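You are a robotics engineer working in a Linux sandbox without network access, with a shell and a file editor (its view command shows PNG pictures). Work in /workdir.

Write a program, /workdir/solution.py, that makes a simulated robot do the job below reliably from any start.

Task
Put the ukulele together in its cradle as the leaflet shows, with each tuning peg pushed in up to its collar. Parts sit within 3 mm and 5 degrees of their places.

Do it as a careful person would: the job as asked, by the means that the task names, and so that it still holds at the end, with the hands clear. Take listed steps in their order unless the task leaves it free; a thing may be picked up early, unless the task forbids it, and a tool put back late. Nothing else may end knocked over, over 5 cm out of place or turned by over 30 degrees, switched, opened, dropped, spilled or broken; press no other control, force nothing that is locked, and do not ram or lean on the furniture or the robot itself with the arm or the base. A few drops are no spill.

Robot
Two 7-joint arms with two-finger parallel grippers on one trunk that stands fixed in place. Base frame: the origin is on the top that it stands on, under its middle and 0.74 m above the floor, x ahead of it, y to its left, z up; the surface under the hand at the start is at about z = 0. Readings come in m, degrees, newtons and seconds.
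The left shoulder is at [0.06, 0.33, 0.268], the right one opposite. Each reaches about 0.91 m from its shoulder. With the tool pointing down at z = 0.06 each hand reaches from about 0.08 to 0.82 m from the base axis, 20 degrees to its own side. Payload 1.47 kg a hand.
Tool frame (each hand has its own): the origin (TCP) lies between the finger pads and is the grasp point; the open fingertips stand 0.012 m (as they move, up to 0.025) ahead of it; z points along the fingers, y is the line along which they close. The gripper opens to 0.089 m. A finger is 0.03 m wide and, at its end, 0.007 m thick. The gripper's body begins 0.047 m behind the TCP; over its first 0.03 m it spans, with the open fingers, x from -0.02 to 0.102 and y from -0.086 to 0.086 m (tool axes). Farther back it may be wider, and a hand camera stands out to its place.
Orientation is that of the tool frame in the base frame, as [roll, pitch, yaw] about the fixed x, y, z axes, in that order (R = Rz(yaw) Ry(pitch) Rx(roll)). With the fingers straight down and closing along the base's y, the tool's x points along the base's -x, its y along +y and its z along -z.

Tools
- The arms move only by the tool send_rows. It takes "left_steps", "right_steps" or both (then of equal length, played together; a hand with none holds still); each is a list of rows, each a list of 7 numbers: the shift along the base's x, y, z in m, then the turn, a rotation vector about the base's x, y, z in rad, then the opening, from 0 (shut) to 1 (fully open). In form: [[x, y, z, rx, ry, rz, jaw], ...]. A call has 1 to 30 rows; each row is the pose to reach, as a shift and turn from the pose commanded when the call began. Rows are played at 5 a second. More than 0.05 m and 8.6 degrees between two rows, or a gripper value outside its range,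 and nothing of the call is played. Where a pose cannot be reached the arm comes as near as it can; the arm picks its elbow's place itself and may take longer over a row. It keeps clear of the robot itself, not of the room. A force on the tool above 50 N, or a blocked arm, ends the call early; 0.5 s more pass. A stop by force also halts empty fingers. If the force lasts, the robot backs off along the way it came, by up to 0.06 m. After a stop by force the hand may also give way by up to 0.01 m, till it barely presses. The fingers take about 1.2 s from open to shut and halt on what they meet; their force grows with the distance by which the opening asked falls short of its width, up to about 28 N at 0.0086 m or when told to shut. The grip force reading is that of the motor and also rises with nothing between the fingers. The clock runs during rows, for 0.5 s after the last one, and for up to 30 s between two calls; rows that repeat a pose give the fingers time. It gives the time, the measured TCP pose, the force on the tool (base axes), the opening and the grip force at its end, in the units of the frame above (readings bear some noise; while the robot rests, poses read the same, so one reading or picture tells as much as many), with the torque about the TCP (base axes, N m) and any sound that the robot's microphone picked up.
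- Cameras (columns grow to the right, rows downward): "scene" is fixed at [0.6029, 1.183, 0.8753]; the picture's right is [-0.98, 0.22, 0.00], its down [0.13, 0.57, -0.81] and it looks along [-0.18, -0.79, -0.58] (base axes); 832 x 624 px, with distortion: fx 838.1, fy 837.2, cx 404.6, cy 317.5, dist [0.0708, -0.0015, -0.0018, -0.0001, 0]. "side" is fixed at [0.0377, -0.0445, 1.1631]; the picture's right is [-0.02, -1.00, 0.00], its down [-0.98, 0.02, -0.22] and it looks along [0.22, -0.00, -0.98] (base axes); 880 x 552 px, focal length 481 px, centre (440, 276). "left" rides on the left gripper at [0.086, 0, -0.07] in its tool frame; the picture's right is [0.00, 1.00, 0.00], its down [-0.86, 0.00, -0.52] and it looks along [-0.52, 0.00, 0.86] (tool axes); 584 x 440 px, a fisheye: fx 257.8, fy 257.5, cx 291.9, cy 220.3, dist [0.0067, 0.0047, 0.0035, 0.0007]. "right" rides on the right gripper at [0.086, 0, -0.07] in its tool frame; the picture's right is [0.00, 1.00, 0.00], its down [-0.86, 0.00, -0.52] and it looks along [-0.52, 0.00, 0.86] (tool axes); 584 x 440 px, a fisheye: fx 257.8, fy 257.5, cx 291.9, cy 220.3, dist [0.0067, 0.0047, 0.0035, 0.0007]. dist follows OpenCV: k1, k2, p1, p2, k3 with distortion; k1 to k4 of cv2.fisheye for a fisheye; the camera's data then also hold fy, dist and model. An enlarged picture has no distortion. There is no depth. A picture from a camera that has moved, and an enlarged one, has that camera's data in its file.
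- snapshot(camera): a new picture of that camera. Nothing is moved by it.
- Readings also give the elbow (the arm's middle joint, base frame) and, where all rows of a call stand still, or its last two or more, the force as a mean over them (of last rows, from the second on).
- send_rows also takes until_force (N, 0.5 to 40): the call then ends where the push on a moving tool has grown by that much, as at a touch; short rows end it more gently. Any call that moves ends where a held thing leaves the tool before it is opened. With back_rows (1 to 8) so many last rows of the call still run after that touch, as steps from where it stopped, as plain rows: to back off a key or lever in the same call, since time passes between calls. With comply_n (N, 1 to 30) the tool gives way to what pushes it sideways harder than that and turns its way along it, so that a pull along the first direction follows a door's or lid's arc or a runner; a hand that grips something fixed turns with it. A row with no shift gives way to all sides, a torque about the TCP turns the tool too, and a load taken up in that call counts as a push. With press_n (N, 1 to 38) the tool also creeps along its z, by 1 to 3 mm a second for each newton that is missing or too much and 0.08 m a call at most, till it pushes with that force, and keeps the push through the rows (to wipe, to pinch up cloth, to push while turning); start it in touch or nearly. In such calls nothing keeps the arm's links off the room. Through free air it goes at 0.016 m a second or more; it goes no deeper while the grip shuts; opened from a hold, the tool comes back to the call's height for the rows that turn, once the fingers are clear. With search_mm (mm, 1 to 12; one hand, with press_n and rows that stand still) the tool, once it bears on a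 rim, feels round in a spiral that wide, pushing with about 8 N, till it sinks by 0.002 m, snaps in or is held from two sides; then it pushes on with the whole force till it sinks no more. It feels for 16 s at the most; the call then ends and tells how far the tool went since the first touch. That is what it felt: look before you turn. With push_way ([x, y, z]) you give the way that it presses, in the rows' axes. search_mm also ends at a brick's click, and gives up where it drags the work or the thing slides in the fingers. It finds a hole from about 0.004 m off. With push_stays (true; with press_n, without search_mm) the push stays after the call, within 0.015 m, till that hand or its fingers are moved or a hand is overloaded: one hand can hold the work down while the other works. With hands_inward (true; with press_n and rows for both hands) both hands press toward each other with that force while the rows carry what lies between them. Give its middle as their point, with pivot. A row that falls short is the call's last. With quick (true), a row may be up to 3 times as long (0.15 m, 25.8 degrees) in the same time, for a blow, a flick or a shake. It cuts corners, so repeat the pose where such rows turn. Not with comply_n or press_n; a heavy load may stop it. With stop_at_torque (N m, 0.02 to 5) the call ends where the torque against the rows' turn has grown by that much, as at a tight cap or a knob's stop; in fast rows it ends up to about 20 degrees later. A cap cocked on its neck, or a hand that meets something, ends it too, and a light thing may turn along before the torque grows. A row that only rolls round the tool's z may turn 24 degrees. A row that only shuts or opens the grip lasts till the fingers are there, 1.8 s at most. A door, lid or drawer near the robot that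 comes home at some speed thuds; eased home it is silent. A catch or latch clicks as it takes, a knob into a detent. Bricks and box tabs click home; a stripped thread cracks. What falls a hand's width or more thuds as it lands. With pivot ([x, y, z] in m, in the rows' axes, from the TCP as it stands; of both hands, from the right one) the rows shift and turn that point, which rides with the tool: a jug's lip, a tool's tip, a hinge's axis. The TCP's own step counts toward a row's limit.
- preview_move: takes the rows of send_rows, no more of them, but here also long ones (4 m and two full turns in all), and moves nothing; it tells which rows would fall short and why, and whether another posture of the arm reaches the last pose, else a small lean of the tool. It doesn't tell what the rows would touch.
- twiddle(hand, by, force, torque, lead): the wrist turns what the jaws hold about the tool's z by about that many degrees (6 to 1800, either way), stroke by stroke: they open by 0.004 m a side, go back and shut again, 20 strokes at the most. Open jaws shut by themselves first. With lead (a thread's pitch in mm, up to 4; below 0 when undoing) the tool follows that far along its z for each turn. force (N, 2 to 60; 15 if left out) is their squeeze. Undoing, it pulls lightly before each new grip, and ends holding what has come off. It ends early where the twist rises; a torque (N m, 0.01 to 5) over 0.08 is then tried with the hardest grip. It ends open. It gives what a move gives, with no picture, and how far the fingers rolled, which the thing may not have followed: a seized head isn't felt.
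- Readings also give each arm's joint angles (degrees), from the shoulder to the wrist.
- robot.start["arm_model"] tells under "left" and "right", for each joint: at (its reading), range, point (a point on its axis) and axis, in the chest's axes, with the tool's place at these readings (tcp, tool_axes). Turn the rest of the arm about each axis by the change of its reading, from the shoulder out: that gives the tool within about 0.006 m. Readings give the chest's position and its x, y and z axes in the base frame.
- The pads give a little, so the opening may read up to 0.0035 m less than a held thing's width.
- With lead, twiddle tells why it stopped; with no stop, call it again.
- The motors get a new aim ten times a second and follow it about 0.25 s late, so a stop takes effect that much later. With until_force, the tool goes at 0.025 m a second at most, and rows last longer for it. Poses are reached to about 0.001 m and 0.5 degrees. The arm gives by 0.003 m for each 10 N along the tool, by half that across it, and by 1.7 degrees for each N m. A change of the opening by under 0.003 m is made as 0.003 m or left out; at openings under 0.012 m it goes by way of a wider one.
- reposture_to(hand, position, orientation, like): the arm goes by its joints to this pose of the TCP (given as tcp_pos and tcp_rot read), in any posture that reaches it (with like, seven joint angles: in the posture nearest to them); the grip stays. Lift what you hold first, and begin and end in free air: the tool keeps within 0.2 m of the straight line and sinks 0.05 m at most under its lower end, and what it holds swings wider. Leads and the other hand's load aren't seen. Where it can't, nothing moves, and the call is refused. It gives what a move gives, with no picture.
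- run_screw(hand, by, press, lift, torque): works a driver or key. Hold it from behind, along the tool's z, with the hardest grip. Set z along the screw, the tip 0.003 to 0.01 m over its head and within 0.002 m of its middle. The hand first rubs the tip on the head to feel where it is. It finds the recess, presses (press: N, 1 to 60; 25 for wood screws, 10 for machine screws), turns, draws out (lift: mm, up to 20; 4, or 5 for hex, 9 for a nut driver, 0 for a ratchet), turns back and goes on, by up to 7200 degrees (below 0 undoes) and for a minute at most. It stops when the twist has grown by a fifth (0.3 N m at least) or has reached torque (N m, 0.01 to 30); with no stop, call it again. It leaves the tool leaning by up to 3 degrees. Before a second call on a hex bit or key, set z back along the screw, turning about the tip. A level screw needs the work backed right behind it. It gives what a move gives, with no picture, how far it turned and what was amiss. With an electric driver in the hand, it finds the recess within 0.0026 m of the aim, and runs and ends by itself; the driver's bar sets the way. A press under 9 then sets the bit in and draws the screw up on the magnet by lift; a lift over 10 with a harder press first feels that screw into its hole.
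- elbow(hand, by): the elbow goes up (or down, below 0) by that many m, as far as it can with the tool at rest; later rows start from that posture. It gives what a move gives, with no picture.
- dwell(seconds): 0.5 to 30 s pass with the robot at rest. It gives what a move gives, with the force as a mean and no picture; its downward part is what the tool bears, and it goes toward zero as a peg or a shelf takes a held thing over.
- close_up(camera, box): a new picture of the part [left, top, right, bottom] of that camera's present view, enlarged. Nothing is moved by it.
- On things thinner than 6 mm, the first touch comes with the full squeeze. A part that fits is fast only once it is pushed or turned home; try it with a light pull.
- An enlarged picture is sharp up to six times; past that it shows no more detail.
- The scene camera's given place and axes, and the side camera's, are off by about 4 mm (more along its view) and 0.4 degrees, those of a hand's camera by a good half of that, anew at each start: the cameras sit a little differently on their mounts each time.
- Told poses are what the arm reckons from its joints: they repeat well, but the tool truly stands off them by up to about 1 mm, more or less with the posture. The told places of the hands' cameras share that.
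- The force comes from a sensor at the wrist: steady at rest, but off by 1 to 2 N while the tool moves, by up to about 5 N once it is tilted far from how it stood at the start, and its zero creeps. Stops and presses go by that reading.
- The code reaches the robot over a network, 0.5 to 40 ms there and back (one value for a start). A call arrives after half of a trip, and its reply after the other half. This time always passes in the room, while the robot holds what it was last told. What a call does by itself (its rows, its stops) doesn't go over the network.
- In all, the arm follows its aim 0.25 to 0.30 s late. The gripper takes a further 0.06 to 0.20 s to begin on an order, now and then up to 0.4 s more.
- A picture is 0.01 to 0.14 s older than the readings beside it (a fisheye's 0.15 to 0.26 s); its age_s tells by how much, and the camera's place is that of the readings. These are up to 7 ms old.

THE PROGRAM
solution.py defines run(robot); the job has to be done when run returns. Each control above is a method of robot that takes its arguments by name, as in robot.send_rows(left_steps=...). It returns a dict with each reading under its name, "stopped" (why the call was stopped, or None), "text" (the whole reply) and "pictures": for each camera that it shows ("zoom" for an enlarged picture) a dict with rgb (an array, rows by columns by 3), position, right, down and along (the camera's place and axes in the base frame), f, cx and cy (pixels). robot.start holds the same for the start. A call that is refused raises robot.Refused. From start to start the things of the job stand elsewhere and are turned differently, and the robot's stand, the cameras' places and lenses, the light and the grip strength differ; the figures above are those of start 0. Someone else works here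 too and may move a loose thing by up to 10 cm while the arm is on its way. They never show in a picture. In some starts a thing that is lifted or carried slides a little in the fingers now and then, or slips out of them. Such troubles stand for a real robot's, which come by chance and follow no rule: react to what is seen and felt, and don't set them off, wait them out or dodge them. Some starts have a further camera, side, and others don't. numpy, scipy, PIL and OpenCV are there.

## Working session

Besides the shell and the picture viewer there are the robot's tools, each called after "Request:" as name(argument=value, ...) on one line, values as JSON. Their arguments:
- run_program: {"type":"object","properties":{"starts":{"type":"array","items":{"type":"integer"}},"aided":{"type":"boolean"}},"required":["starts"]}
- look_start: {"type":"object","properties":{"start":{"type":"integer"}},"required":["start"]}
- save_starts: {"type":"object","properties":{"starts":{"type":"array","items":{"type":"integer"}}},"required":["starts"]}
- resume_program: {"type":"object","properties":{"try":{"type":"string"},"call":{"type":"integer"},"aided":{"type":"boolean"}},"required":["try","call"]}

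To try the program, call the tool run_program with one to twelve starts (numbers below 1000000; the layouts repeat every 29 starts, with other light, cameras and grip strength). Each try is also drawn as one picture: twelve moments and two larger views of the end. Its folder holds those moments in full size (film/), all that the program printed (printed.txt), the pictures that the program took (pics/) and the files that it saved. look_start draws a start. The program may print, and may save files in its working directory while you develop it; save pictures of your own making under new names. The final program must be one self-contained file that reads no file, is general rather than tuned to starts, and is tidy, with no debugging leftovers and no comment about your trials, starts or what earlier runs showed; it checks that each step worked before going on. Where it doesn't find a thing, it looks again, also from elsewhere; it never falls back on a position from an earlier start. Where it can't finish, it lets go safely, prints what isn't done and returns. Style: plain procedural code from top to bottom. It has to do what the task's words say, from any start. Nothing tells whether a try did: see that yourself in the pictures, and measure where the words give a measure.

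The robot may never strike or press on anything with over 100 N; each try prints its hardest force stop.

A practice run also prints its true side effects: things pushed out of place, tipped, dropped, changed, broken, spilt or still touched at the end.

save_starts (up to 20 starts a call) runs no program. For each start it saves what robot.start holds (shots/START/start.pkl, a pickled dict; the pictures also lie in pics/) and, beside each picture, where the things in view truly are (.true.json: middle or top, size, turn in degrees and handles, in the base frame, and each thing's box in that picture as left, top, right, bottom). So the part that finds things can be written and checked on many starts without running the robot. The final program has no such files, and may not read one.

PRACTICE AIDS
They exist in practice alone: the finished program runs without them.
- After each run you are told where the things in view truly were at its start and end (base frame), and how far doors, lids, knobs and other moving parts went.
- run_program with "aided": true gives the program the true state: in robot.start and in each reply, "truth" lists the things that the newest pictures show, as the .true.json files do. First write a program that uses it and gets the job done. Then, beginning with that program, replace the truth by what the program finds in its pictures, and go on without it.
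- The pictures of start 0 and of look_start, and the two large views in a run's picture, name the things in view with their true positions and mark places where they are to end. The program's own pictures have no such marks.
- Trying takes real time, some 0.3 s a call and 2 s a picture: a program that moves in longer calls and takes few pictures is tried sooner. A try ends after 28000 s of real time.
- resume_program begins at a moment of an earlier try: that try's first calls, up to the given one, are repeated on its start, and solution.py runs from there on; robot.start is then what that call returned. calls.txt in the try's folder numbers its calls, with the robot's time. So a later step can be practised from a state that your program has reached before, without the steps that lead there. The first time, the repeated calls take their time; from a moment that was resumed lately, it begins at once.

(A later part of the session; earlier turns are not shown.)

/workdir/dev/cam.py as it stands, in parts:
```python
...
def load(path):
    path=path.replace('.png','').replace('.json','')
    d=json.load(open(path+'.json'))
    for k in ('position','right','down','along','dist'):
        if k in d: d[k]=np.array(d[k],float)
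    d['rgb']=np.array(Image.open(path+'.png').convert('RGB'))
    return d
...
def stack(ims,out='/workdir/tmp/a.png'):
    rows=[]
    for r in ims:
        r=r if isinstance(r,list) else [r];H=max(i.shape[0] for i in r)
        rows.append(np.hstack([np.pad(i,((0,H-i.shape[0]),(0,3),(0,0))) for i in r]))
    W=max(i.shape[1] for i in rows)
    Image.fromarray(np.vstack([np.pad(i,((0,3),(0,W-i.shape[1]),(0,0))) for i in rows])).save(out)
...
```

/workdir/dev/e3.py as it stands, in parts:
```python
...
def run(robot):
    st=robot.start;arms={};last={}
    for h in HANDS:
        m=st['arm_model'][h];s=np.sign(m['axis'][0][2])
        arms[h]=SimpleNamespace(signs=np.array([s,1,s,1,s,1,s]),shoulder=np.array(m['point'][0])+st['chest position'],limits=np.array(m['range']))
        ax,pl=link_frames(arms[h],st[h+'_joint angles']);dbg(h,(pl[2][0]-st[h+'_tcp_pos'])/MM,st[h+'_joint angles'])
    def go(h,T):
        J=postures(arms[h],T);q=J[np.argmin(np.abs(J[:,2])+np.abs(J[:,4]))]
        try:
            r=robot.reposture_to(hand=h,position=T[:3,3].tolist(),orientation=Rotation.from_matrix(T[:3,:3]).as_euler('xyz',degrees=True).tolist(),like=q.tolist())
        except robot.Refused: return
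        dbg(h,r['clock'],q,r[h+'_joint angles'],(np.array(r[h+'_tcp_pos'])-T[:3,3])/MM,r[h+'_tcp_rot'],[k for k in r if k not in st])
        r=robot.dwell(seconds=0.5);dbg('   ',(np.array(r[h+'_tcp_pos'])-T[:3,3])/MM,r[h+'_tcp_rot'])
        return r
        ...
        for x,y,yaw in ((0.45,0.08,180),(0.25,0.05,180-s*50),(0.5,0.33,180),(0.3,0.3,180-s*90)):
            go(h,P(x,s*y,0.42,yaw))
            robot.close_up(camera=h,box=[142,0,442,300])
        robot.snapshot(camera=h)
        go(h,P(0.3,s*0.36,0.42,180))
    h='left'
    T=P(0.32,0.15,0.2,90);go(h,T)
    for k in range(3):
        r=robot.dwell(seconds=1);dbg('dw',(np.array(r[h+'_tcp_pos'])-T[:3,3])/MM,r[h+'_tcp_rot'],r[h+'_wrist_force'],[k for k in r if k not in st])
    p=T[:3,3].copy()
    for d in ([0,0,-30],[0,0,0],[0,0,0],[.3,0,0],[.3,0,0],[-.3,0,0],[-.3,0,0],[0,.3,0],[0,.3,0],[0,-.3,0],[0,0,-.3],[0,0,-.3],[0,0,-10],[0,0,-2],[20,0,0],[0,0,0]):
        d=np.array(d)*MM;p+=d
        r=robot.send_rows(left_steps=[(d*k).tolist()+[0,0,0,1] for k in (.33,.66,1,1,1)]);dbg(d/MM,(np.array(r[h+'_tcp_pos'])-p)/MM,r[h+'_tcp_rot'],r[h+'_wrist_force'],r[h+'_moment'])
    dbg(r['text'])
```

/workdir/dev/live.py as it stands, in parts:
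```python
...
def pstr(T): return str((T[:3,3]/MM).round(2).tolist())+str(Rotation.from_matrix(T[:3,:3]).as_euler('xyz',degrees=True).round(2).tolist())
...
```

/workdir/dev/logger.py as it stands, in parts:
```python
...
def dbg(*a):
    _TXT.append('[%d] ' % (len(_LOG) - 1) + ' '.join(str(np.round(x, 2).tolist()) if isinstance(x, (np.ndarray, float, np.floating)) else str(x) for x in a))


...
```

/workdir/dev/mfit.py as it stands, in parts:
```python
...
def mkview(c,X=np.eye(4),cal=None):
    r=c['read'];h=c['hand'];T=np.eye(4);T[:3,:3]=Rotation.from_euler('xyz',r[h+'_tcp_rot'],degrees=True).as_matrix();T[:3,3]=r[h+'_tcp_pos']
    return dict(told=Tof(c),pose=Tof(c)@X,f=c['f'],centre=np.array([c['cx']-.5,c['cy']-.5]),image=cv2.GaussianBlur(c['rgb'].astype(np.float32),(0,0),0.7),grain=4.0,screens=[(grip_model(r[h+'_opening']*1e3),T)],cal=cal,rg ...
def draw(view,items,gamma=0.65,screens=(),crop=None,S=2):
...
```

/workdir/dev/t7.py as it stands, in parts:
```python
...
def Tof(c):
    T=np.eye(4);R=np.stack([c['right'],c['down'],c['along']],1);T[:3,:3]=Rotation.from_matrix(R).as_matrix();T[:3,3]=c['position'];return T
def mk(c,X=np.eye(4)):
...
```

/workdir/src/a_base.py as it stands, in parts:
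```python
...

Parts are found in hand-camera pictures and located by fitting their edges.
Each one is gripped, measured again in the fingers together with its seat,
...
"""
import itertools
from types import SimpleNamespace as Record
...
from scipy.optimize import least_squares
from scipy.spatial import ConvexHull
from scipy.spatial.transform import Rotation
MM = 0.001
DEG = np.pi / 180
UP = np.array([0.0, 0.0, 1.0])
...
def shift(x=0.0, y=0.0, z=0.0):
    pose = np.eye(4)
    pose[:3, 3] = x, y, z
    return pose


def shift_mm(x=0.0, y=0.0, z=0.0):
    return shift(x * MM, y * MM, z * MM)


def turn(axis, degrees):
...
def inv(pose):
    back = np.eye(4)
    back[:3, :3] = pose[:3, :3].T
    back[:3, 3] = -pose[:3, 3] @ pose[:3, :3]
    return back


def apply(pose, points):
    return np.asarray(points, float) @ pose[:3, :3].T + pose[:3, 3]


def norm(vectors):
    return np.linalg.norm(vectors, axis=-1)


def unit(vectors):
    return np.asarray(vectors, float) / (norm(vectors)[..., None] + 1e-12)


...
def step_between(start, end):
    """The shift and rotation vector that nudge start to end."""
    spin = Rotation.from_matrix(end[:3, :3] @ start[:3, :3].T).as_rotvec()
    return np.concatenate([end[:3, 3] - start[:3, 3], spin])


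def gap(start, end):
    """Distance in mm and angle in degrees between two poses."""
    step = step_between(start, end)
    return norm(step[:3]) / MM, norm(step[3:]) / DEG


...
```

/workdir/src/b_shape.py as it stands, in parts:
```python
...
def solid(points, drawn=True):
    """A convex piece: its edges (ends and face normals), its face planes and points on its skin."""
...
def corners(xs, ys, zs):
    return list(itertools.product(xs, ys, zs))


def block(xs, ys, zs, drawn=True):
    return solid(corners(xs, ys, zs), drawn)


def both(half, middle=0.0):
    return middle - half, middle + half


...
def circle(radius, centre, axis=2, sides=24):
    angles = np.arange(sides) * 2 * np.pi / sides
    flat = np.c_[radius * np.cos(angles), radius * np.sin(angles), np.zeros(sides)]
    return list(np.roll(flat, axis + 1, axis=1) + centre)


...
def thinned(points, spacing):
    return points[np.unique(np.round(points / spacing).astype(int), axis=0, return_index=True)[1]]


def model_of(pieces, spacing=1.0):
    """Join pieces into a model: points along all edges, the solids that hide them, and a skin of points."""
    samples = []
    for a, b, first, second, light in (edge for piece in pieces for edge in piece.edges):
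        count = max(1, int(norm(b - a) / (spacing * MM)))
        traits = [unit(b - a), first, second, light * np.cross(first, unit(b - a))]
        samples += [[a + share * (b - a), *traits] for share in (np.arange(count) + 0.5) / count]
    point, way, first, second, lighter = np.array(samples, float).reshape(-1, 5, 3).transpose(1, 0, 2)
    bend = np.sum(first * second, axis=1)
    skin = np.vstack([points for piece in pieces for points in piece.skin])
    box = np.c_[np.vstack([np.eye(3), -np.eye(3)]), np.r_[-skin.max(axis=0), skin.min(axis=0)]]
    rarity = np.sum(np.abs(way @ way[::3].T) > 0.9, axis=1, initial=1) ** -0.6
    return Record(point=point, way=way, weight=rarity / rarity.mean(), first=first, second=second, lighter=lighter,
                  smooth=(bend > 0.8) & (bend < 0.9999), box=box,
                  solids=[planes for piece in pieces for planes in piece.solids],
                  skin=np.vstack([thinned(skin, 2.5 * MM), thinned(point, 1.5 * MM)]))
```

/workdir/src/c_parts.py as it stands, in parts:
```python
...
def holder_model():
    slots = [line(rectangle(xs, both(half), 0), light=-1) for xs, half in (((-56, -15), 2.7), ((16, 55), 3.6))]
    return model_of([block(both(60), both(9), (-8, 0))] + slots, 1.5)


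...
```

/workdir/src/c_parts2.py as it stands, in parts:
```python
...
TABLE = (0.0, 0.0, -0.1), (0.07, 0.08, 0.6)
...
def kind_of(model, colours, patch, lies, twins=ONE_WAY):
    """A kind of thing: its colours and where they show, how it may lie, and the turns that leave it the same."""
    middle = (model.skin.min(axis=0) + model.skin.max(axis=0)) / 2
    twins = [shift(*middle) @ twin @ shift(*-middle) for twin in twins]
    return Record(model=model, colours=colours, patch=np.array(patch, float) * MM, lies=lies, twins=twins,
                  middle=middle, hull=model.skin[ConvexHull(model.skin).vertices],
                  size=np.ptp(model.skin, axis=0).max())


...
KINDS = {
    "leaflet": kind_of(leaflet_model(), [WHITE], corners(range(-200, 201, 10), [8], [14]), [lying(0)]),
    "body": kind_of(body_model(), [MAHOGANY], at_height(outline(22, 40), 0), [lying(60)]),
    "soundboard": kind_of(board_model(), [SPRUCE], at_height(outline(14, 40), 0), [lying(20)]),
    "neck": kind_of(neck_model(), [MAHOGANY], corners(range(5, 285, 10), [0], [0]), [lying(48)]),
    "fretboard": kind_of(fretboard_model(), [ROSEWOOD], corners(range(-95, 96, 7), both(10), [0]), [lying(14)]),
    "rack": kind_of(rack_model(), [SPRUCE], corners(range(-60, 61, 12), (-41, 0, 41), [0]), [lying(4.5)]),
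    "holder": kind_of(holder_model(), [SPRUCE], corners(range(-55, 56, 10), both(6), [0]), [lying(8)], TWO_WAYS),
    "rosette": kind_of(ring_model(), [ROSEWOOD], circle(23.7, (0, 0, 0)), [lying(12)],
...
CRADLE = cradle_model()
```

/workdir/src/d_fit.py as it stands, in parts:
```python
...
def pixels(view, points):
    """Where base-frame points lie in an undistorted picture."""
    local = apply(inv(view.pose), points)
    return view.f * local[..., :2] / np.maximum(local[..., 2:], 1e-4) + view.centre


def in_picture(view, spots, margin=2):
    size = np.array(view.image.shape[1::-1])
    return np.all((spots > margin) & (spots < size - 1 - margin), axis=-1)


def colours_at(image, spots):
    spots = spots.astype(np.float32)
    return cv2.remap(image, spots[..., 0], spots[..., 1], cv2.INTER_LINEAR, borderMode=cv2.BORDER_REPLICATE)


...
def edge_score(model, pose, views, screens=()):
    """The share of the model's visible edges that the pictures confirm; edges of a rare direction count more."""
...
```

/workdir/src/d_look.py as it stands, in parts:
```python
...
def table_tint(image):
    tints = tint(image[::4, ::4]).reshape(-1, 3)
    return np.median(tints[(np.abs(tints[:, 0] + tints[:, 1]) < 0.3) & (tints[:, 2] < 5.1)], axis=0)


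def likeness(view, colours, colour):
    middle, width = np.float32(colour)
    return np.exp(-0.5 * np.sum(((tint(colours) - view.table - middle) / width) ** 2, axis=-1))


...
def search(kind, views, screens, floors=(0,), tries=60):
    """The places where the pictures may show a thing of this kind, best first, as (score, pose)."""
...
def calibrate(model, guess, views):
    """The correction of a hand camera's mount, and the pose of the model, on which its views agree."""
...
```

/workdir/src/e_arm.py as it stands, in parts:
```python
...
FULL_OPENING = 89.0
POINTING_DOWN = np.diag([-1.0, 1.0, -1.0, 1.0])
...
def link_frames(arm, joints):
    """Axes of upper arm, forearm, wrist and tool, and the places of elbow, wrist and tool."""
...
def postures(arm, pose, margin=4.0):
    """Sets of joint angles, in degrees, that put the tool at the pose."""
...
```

```bash
cd /workdir && sed -i 's/both(60), both(9), (-8, 0)/both(59.5), both(9), (-12, 0)/' src/c_parts.py && sed -i 's/\[lying(8)\], TWO_WAYS/[lying(12)], TWO_WAYS/' src/c_parts2.py && sed -i 's/^import itertools$/import functools\nimport itertools/' src/a_base.py &&
cat > src/f_room.py <<'E'
# ---------------------------------------------------------------- keeping clear

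SAFE_HEIGHT = 0.105
LINK_RADII = np.array([0.065] * 4 + [0.055] * 4 + [0.05] * 4)
CAMERA_POLE = np.array([(-0.12 * z, 0, z, 0.05 if z < 0.15 else 0.03) for z in np.arange(0, 0.9, 0.04)])


def fingertip(opening):
    """How far the fingertips stand ahead of the TCP, in mm; the fingers swing on links."""
    return np.sqrt(55 ** 2 - (opening / 2 - 9.035) ** 2) - 30.04


@functools.lru_cache(maxsize=None)
def gripper_model(width, spare=0.0, margin=0.0):
    """The gripper in its tool frame, with the room its fingers sweep as they open from width by spare mm a side."""
    tip = max(fingertip(width), fingertip(width + 2 * spare)) + margin
    root, inner, outer = fingertip(width + 2 * spare) - 38, width / 2 - margin, width / 2 + spare + margin
    pieces = [solid(corners(both(15 + margin), (side * inner, side * (outer + 7)), [tip])
                    + corners(both(15 + margin), (side * inner, side * (outer + 10)), [root]), False)
              for side in both(1)]
    pieces += [solid(corners(both(19), both(outer + 17), [root])
                     + corners(both(19), both(outer + 42), (root - 23, root - 60)), False),
               block((-20, 102), both(48), (-77, -47), False), block((-39, 106), both(55), (-150, -77), False)]
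    return model_of(pieces)


def distance_to(model, points):
    """How far points in a model's frame lie outside its solids (a little less than the true distance)."""
    return np.min([(points @ planes[:, :3].T + planes[:, 3]).max(axis=-1) for planes in model.solids], axis=0)


def link_balls(arm, joints):
    """Centres of the balls that cover the arm's links, and the tool's axes and place, for each set of joints."""
    (upper, fore, _, axes), (elbow, wrist, tool) = link_frames(arm, joints)
    bend = elbow + fore @ [-0.0775, 0, 0.06]
    centres = [arm.shoulder + upper @ [0, 0, 0.1], arm.shoulder + upper @ [0, 0, 0.2], elbow, bend]
    centres += [bend + share * (wrist - bend) for share in (0.25, 0.5, 0.75, 1)]
    centres += [tool - back * axes[:, :, 2] for back in (0.27, 0.21, 0.16, 0.12)]
    return np.stack(centres, axis=1), axes, tool


def hand_balls(arm):
    """Balls (centre and radius, in the tool frame) that cover the gripper and its load."""
    half = arm.opening / 2
    balls = [(80, 0, -75, 35), (0, 0, -70, 45)]
    balls += [ball for side in both(1) for ball in ((0, side * (half + 12), -45, 35), (0, side * (half + 4), 5, 20))]
    balls = np.array(balls) * MM
    if arm.load:
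        points = apply(arm.hold, thinned(arm.load.kind.model.skin, 20 * MM))
        balls = np.vstack([balls, np.c_[points, np.full(len(points), 12 * MM)]])
    return balls


def all_balls(arm, joints):
    links, axes, tool = link_balls(arm, joints)
    hand = hand_balls(arm)
    centres = np.concatenate([links, hand[:, :3] @ axes.transpose(0, 2, 1) + tool[:, None]], axis=1)
    return centres, np.r_[LINK_RADII, hand[:, 3]]


def other_arm(cell, arm):
    return cell.arms[arm is cell.arms[0]]


def room(cell, arm, joints, travelling=False):
    """The clearance of the arm's links for each set of joints; when travelling, also that of hand and load."""
    centres, radii = all_balls(arm, joints)
    if not travelling:
        centres, radii = centres[:, :len(LINK_RADII)], LINK_RADII
    other = other_arm(cell, arm)
    theirs, their_radii = all_balls(other, other.joints)
    stands = [(*each.shoulder[:2], z, 0.055) for each in (other, arm) for z in np.linspace(0, arm.shoulder[2], 6)]
    balls = np.vstack([np.c_[theirs[0], their_radii], CAMERA_POLE, stands])
    apart = cdist(centres.reshape(-1, 3), balls[:, :3]).reshape(*centres.shape[:2], -1) - balls[:, 3]
    apart[:, :2, -6:] = 1
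    gaps = [apart.min(axis=2), centres[..., 2] - (0.065 if travelling else 0.03), cell.far[0] - centres[..., 0],
            cell.far[1] - centres[..., 1], centres[..., 1] - cell.near[1]]
    gaps += [distance_to(thing.kind.model, apply(inv(thing.pose), centres)) for thing in named(cell, "leaflet")]
    return (np.min(gaps, axis=0) - radii).min(axis=1)


def best_posture(cell, arm, pose, like=None):
    """The joint angles that reach the pose most comfortably, as (cost, joints); the cost is infinite if none do."""
    joints = postures(arm, pose)
    if not len(joints):
        return np.inf, None
    clear = room(cell, arm, joints)
    slack = np.minimum(joints - arm.limits[:, 0], arm.limits[:, 1] - joints).min(axis=1)
    cost = np.abs(joints[:, [2, 4]]).sum(axis=1) / 120 + np.maximum(0, 1 - slack / 20) ** 2
    cost += np.maximum(0, joints[:, 3] - 125) / 25 + np.where(clear < 0.005, np.inf, np.maximum(0, 2 - clear / 0.025) ** 2)
    best = np.argmin(cost if like is None else cost + norm(joints - like) / 10)
    return cost[best], joints[best]


def way_cost(cell, arm, start, end):
    """What it costs to go straight from one set of joint angles to another; infinite if the way is not clear."""
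    shares = np.linspace(0, 1, 4 + int(np.abs(end - start).max() / 5))[:, None]
    path = start + shares * (end - start)
    clear, places = room(cell, arm, path, True), link_frames(arm, path)[1][2]
    strays = norm(places - places[0] - shares * (places[-1] - places[0])).max()
    sinks = places[[0, -1], 2].min() - places[:, 2].min()
    if clear.min() < min(0.015, clear[0] - 0.002, clear[-1] - 0.002) or strays > 0.19 or sinks > 0.045:
        return np.inf
    return 1 + np.abs(end - start).max() / 180 + np.maximum(0, 0.04 - clear.min()) * 30


E
sed -i 's/^from scipy.spatial import ConvexHull$/from scipy.spatial import ConvexHull\nfrom scipy.spatial.distance import cdist/' src/a_base.py
cat > src/g_move.py <<'E'
# ---------------------------------------------------------------- moving and looking

CAMERA_AXES = np.array([[0, 1, 0], [-0.856, 0, -0.517], [-0.517, 0, 0.856]])
CAMERA_PLACE = np.array([0.086, 0.0, -0.07])
WIDE_BOX = [157, 0, 427, 270]


def take_readings(cell, reply):
    for arm in cell.arms:
        arm.tool = shift(*reply[arm.name + "_tcp_pos"])
        arm.tool[:3, :3] = Rotation.from_euler("xyz", reply[arm.name + "_tcp_rot"], degrees=True).as_matrix()
        arm.joints = np.array(reply[arm.name + "_joint angles"], float)
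        arm.force = np.array(reply[arm.name + "_wrist_force"], float)
        arm.opening = reply[arm.name + "_opening"] / MM
    for arm in cell.arms:
        if arm.load:
            arm.load.pose = arm.tool @ arm.hold
            if arm.opening < arm.least_opening:
                lost, arm.load = arm.load, None
                lost.strayed = True
                raise RuntimeError(f"the {lost.name} slipped out of the fingers")
    return reply.get("stopped")


def send(cell, arm, steps, **options):
    """Play steps, each a shift and turn from the present pose; tells why they were stopped, if they were."""
    rows = [[*map(float, step), float(arm.jaw / FULL_OPENING)] for step in steps]
    return take_readings(cell, cell.robot.send_rows(**{arm.name + "_steps": rows}, **options))


def glide(cell, arm, pose, pace=25.0, **options):
    """Move straight to a pose, by pace mm a row."""
    distance, angle = gap(arm.tool, pose)
    count = int(np.clip(np.ceil(max(distance / pace, angle / 6)), 1, 28))
    shares = np.minimum(np.arange(1, count + 3) / count, 1)
    return send(cell, arm, np.outer(shares, step_between(arm.tool, pose)), **options)


def move(cell, arm, pose, pace=25.0):
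    stopped = glide(cell, arm, pose, pace)
    if stopped or max(gap(arm.tool, pose)) > 4:
        raise RuntimeError(f"the {arm.name} arm did not arrive: {stopped}")


def set_jaw(cell, arm, opening):
    arm.jaw = min(opening, FULL_OPENING)
    send(cell, arm, np.zeros((3, 6)))


def raised(arm, pose):
    """The pose lifted until hand and load pass over all that lies on the table."""
    balls = hand_balls(arm)
    return shift(z=max(0, SAFE_HEIGHT - np.min(apply(pose, balls[:, :3])[:, 2] - balls[:, 3]))) @ pose


def looking(x, y, z, heading, lean=0):
    """The tool pointing down at a place, with its camera looking toward the heading."""
    return shift(x, y, z) @ turn("z", heading) @ turn("y", -lean) @ POINTING_DOWN


def route(cell, arm, goal):
    """The sets of joint angles by way of which the arm reaches the goal in the clear."""
    best, stops = way_cost(cell, arm, arm.joints, goal), [goal]
    if best > 3.5:
        middle = (arm.joints + goal) / 2
        places = corners((0.28, 0.42), arm.shoulder[1] * np.array([0.2, 0.7, 1.1]), (0.25, 0.4))
        for place in places + [link_frames(arm, end)[1][2][0] * [1, 1, 0] + 0.38 * UP for end in (arm.joints, goal)]:
            comfort, joints = best_posture(cell, arm, looking(*place, 180))
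            for wrist in (arm.joints[6], middle[6], goal[6]) if comfort < np.inf else ():
                stop = np.r_[joints[:6], wrist]
                cost = way_cost(cell, arm, arm.joints, stop) + way_cost(cell, arm, stop, goal)
                if cost < best:
                    best, stops = cost, [stop, goal]
    if best == np.inf:
        raise RuntimeError(f"the {arm.name} arm has no clear way")
    return stops


def travel(cell, arm, pose, like=None):
    """Take the tool to a pose, over the top of everything on the table."""
    high = raised(arm, pose)
    comfort, joints = best_posture(cell, arm, high, like)
    if comfort == np.inf:
        raise RuntimeError(f"the {arm.name} arm cannot reach")
    if np.abs(joints - arm.joints).max() > 35 or norm((pose - arm.tool)[:2, 3]) > 0.04:
        if gap(arm.tool, raised(arm, arm.tool))[0] > 3:
            move(cell, arm, raised(arm, arm.tool))
        for stop in route(cell, arm, joints):
            (_, _, _, axes), (_, _, place) = link_frames(arm, stop)
            angles = Rotation.from_matrix(axes[0]).as_euler("xyz", degrees=True)
            stopped = take_readings(cell, cell.robot.reposture_to(
                hand=arm.name, position=place[0].tolist(), orientation=angles.tolist(), like=stop.tolist()))
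            if stopped:
                raise RuntimeError(f"the {arm.name} arm was stopped: {stopped}")
        take_readings(cell, cell.robot.dwell(seconds=0.5))
    move(cell, arm, pose)


def park(cell, arm):
    """Put an arm beyond its end of the ukulele, from where its camera watches the work."""
    x, y = named(cell, "body")[0].pose[:2, 3]
    pose = looking(x, y + 0.33, 0.3, -90, 20) if arm.name == "left" else looking(x, y - 0.54, 0.3, 90, 20)
    if max(gap(arm.tool, pose)) > 5:
        travel(cell, arm, pose)
    if arm.jaw < FULL_OPENING and not arm.load:
        set_jaw(cell, arm, FULL_OPENING)


def picture(cell, arm, points=None):
    """An undistorted view from a hand's camera: a wide one, or one enlarged to hold the points."""
    box = WIDE_BOX
    if points is not None:
        rays = unit((apply(inv(arm.tool), points) - CAMERA_PLACE) @ CAMERA_AXES.T)
        spots = [292, 220] + 258 * np.arccos(rays[:, 2:]) * unit(rays[:, :2])
        low, high = np.clip([spots.min(axis=0), spots.max(axis=0)], [110, 0], [474, 370])
        half = np.clip(np.max(high - low) / 2 + 14, 45, 165)
        middle = np.maximum((low + high) / 2, half)
        box = [*map(float, middle - half), *map(float, middle + half)]
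    shot = cell.robot.close_up(camera=arm.name, box=box)["pictures"]["zoom"]
    told = shift(*shot["position"])
    told[:3, :3] = Rotation.from_matrix(np.c_[shot["right"], shot["down"], shot["along"]]).as_matrix()
    image = cv2.GaussianBlur(np.asarray(shot["rgb"], np.float32), (0, 0), 0.7)
    if points is None:
        arm.table = table_tint(image)
    return Record(arm=arm, told=told, pose=told @ arm.mount, f=shot["f"], centre=np.array([shot["cx"], shot["cy"]]) - 0.5,
                  image=image, table=arm.table, grain=4.0, open=np.ones(image.shape[:2], np.float32), fields={},
                  screens=[(gripper_model(round(each.opening), 0, 2), each.tool) for each in cell.arms])


E
cat > src/h_survey.py <<'E'
# ---------------------------------------------------------------- the survey

LOOKOUTS = {"left": [(0.42, 0.1, 180), (0.24, 0.08, 150), (0.3, 0.14, 60), (0.42, 0.42, 180)],
            "right": [(0.45, -0.12, 180), (0.24, -0.1, 210), (0.17, -0.06, 100), (0.52, -0.34, 180), (0.3, -0.42, 160)]}


def named(cell, name):
    return [thing for thing in cell.things if thing.name == name and thing.pose is not None]


def screens_for(cell, *subjects):
    """The models and poses of all known things but the subjects."""
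    known = [thing for thing in cell.things if thing.pose is not None and not thing.strayed]
    screens = [(thing.kind.model, thing.pose) for thing in known if all(thing is not each for each in subjects)]
    return screens + [(CRADLE, body.pose @ shift_mm(z=-1.5)) for body in named(cell, "body")]


def centre_of(thing):
    return apply(thing.pose, thing.kind.middle)


def levelled(pose, height):
    return shift(*pose[:2, 3], height) @ turn("z", np.arctan2(pose[1, 0], pose[0, 0]) / DEG)


def table_shows(views, points):
    """For each view and point, how much the picture looks like bare table there; not a number if it is out of view."""
    shares = []
    for view in views:
        spots = pixels(view, points)
        alike = likeness(view, colours_at(view.image, spots[None])[0], TABLE)
        shares.append(np.where(in_picture(view, spots) & (spots[:, 1] < 0.93 * len(view.image)), alike, np.nan))
    return np.array(shares)


def measure_table(cell):
    """Note the bare parts of the table and its extent; walls may stand along its edges."""
    grid = np.array(corners(np.arange(-0.2, 1.0, 0.01), np.arange(-0.9, 0.9, 0.01), [0]))
    shares = table_shows(cell.views, grid)
    bare = np.nansum(shares, axis=0) > 0.3 * np.isfinite(shares).sum(axis=0)
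    bare = cv2.morphologyEx(bare.reshape(120, 180).astype(np.uint8), cv2.MORPH_OPEN, np.ones((5, 5))).ravel() > 0
    cell.near, cell.far = np.percentile(grid[bare, :2], [0.3, 99.7], axis=0)
    cell.bare = grid[np.all(np.isnan(shares), axis=0) < (np.nan_to_num(shares).max(axis=0) > 0.5) & bare]


def calibrate_cameras(cell, body):
    for arm, headings in zip(cell.arms, ((0, 120, 240), (90, 190, 290))):
        park(cell, other_arm(cell, arm))
        views = []
        for heading in headings:
            above = body.pose[:2, 3] + 0.1 * (arm.shoulder[:2] - body.pose[:2, 3])
            travel(cell, arm, looking(*above, 0.26, heading))
            views.append(picture(cell, arm, apply(body.pose, body.kind.hull)))
        arm.mount, seen = calibrate(body.kind.model, body.pose, views)
        body.pose = levelled(seen, body.pose[2, 3])
        cell.views += views
        for view in cell.views:
            view.pose = view.told @ view.arm.mount
        score = edge_score(body.kind.model, seen, views)
        dbg("calibrated", arm.name, score, pstr(arm.mount), pstr(seen))
        if score < 0.6:
            raise RuntimeError("the body is not where it seemed to be")


def survey(cell):
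    """Look over the whole table, calibrate the hand cameras on the body, and note where everything lies."""
    for arm in cell.arms:
        for x, y, heading in LOOKOUTS[arm.name]:
            travel(cell, arm, looking(x, y, 0.42, heading))
            cell.views.append(picture(cell, arm))
    measure_table(cell)
    dbg("table", cell.near, cell.far)
    for name, kind in KINDS.items():
        found = search(kind, cell.views, screens_for(cell), tries=12 if kind.size > 0.13 else 60)
        dbg("found", name, [(round(float(score), 2), (apply(pose, kind.middle) / MM).round().tolist()) for score, pose in found[:5 if name == "peg" else 2]])
        for thing, (score, pose) in zip([thing for thing in cell.things if thing.name == name], found):
            thing.pose = pose
        if name == "body":
            body = named(cell, "body")[0]
            body.pose = levelled(body.pose, 60 * MM)
            calibrate_cameras(cell, body)


E
cat > src/i_plan.py <<'E'
# ---------------------------------------------------------------- choosing a grip

# Where each part may be pinched: (middle of the pinch, turn of the closing line from the part's y,
# width, half length and half height of the faces pinched, handicap), all in mm and degrees.
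PINCHES = {
    "brace": [((x, 0, -8), 0, 10, 16, 8, abs(x) / 20) for x in (0, 25, -25, 46, -46)],
    "neck": [((x, 0, -5), 0, 44 - 0.046 * x, 16, 5, abs(x - 85) / 40) for x in (85, 55, 155)],
    "soundboard": [((-51.65, 0, 3.2), 0, 62.2, 2, 3.2, 0)],
    "rosette": [((0, 0, -2), 0, 57.8, 3, 2, 0)],
    "bridge": [((0, 0, -4.5), 0, 24, 16, 4.5, 0), ((0, 0, -4.5), 90, 72, 12, 4.5, 1.5),
               ((20, 0, -4.5), 0, 24, 16, 4.5, 1.5), ((-20, 0, -4.5), 0, 24, 16, 4.5, 1.5)],
    "saddle": [((0, 0, -8), 0, 4, 19, 8, 0), ((0, 0, -8), 90, 39, 2, 8, 1.5)],
    "string guide": [((0, 0, -8), 0, 6, 18, 8, 0), ((0, 0, -8), 90, 36, 3, 8, 1.5)],
    "fretboard": [((x, 0, -2.7), 0, 40.7 - 0.048 * x, 16, 2.7, abs(x) / 25) for x in (0, 30, -30, 60, -60)],
    "peg": [((-19.5, 0, 0), 0, 21, 6, 4, 0), ((-0.8, 0, 0), 90, 54.5, 3, 3, 1.5)],
}


@functools.lru_cache(maxsize=None)
def grips_for(name):
    """All ways to hold a part: the pose of the tool in the part's frame, the width, and how poor the hold is."""
    grips = []
    for middle, closing, width, length, height, handicap in PINCHES[name]:
        face = np.array(corners(np.linspace(-length, length, 13), [0], np.linspace(-height, height, 17))) * MM
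        leans = range(0, 360, 15) if closing else [*range(-45, 46, 15), 180]
        for side, lean, aside in itertools.product((0, 180), leans, (0, 5, -5, 10, -10, 15, -15)):
            axes = turn("z", side) @ turn("y", lean) @ POINTING_DOWN
            across, _, along = apply(inv(axes), face).T / MM
            for depth in np.linspace(along.min(), along.max(), 9)[2:] + 0.01:
                covered = (np.abs(across - aside) < 15) & (along < depth)
                if covered.mean() > 0.15:
                    pinch = shift_mm(*middle) @ turn("z", closing) @ axes
                    cost = handicap + 3 * (1 - covered.mean()) + 0.006 * aside ** 2 + 0.02 * abs(aside)
                    grips.append(Record(tool=pinch @ shift_mm(aside, 0, depth - fingertip(width)), width=width, cost=cost))
    return grips


def obstacles_near(cell, thing, pose):
    """Points on everything that the gripper could meet when it holds the thing at the pose."""
    points = np.vstack([apply(place, model.skin) for model, place in screens_for(cell, thing)])
    stands = [(*arm.shoulder[:2], 0.064, 0.012) for arm in cell.arms] + [(0, 0, 0.052, 0.13)]
    stands += [(*arm.shoulder[:2], 0.05, 0.3) for arm in cell.arms]
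    rims = [circle(radius, (x, y, z), sides=48) for x, y, radius, top in stands for z in np.arange(top, 0, -0.01)]
    points = np.vstack([points, *rims])
    box = thing.kind.model.box
    away = (apply(inv(pose), points) @ box[:, :3].T + box[:, 3]).max(axis=1)
    tall = points[:, 2] > apply(pose, thing.kind.hull)[:, 2].min() + np.where(away < 0.03, -0.012, 0)
    return np.vstack([points[tall & (away < 0.03)], thinned(points[tall & (away < 0.2)], 9 * MM)])


def crowding(cell, obstacles, tool, width, spare):
    """What it costs that things are near the gripper at this pose; infinite if it would touch one."""
    gripper = gripper_model(width, spare)
    hull = apply(tool, gripper.hull)
    floor = hull[:, 2].min() / MM
    if floor < 0.6 or np.any(hull[:, :2] > cell.far - 0.01) or hull[:, 1].min() < cell.near[1] + 0.01:
        return np.inf
    clear = distance_to(gripper, apply(inv(tool), obstacles)).min(initial=1) / MM
    return np.inf if clear < 0.6 else 0.25 * max(0, 3 - min(clear, floor)) ** 2 + 0.03 * max(0, 10 - clear)


def clutter(cell, tool, width, spare):
    """The share of the fingers' room that no picture shows to be empty."""
    spots = corners(np.linspace(-16, 16, 7), [side * (width / 2 + spare + out) for side in both(1) for out in (2, 8)],
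                    [fingertip(width) - 2])
    return np.mean(np.nan_to_num(table_shows(cell.views, apply(tool, np.array(spots) * MM))).max(axis=0) < 0.4)


def tilt_of(tool):
    return np.arccos(np.clip(-tool[2, 2], -1, 1)) / DEG


def comfort(cell, arm, tool, known):
    """The best posture for a tool pose, remembered in known for all poses that are much the same."""
    if any(hand is arm and max(np.divide(gap(tool, pose), (30, 10))) < 1 for hand, pose in cell.balked):
        return np.inf, None
    key = arm.name, *np.round(tool[:3] * [8, 8, 8, 40]).ravel()
    if key not in known:
        known[key] = best_posture(cell, arm, tool)
    return known[key]


def plan_grip(cell, thing, onward, arms):
    """The cheapest way to pick the thing up, or None.

    onward(arm, grip, limit) gives the cost and the particulars of what follows, if that costs less than limit.
    """
    obstacles, known, options = obstacles_near(cell, thing, thing.pose), {}, []
    for twin, grip in itertools.product(thing.kind.twins, grips_for(thing.name)):
        tool = thing.pose @ twin @ grip.tool
        if tilt_of(tool) < 50:
            options.append((grip.cost + (tilt_of(tool) / 25) ** 2, grip, twin, tool))
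    best = Record(cost=14, arm=None)
    for cost, grip, twin, tool in sorted(options, key=lambda option: option[0]):
        near = None
        for arm in arms if cost < best.cost else ():
            strain, joints = comfort(cell, arm, tool, known)
            if cost + strain < best.cost:
                near = near or min((crowding(cell, obstacles, tool, grip.width, spare) + handicap, spare)
                                   for spare, handicap in ((4.5, 0), (2, 1)))
            if near and cost + strain + near[0] < best.cost:
                rest, goal = onward(arm, grip, best.cost - cost - strain - near[0])
                if goal and cost + strain + near[0] + rest < best.cost:
                    total = cost + strain + near[0] + rest + 2 * clutter(cell, tool, grip.width, near[1]) ** 0.5
                    if total < best.cost:
                        best = Record(cost=total, arm=arm, grip=grip, twin=twin, tool=tool, joints=joints,
                                      spare=near[1], goal=goal)
    return best if best.arm else None


def to_places(cell, thing, places):
    """An onward step for plan_grip: to set the thing at one of the places, each (handicap, pose)."""
    known, crowds, nearby = {}, {}, {}

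    def onward(arm, grip, limit):
        goal = None
        for number, (handicap, pose) in enumerate(places):
            tool = pose @ grip.tool
            cost = handicap + (tilt_of(tool) / 15) ** 2
            if cost < limit:
                strain, joints = comfort(cell, arm, tool, known)
                spot, key = tuple(np.round(apply(pose, thing.kind.middle), 2)), (number, id(grip))
                if cost + strain < limit and key not in crowds:
                    if spot not in nearby:
                        nearby[spot] = obstacles_near(cell, thing, pose)
                    crowds[key] = crowding(cell, nearby[spot], tool, grip.width, 3)
                if cost + strain < limit and cost + strain + crowds[key] < limit:
                    limit, goal = cost + strain + crowds[key], Record(pose=pose, joints=joints)
        return limit, goal

    return onward


def seats_of(thing):
    return [(0, thing.host.pose @ thing.seat @ twin) for twin in thing.kind.twins]


def free_places(cell, thing):
    """Poses in which the thing would stand upright on bare table, away from all else and easy to reach."""
    taken = [apply(pose, thinned(model.skin, 0.01)) for model, pose in screens_for(cell, thing)]
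    taken += [apply(final_pose(part), thinned(part.kind.model.skin, 0.01)) for part in cell.things if part.host]
    spots = cell.bare[np.all(np.round(cell.bare[:, :2] * 100) % 2 == 0, axis=1)]
    radius = thing.kind.size / 2 + 0.02
    bareness = np.sum(cdist(spots, cell.bare) < radius, axis=1) / (np.pi * (radius * 100) ** 2)
    clear = cdist(spots[:, :2], np.vstack(taken)[:, :2]).min(axis=1) - thing.kind.size / 2
    reach = cdist(spots[:, :2], [arm.shoulder[:2] for arm in cell.arms]).min(axis=1)
    cost = 30 * np.maximum(0, 0.95 - bareness) + 100 * np.maximum(0, 0.05 - clear) + ((reach - 0.38) / 0.15) ** 2
    cost += norm(spots - centre_of(thing)) + 30 * np.maximum(0, 0.18 - spots[:, 0])
    places = []
    for _ in range(3):
        spot = spots[np.argmin(cost)]
        for heading, twin in itertools.product(range(0, 360, 30), thing.kind.twins[:4]):
            stand = shift(*-thing.kind.middle[:2], -thing.kind.hull[:, 2].min())
            places.append((cost.min(), shift(*spot) @ turn("z", heading) @ stand @ twin))
        cost[norm(spots - spot) < 0.12] = np.inf
    return places


def final_pose(thing):
    return final_pose(thing.host) @ thing.seat if thing.host else thing.pose


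E
python3 - <<'E'
s=open('/workdir/src/b_shape.py').read()
s=s.replace("box=box,","box=box, hull=skin[ConvexHull(skin).vertices],").replace("rarity / rarity.mean()","rarity * len(rarity) / (rarity.sum() + 1e-9)")
open('/workdir/src/b_shape.py','w').write(s)
s=open('/workdir/src/c_parts2.py').read()
s=s.replace("hull=model.skin[ConvexHull(model.skin).vertices]","hull=model.hull")
open('/workdir/src/c_parts2.py','w').write(s)
E
```

```text
(no output)
```

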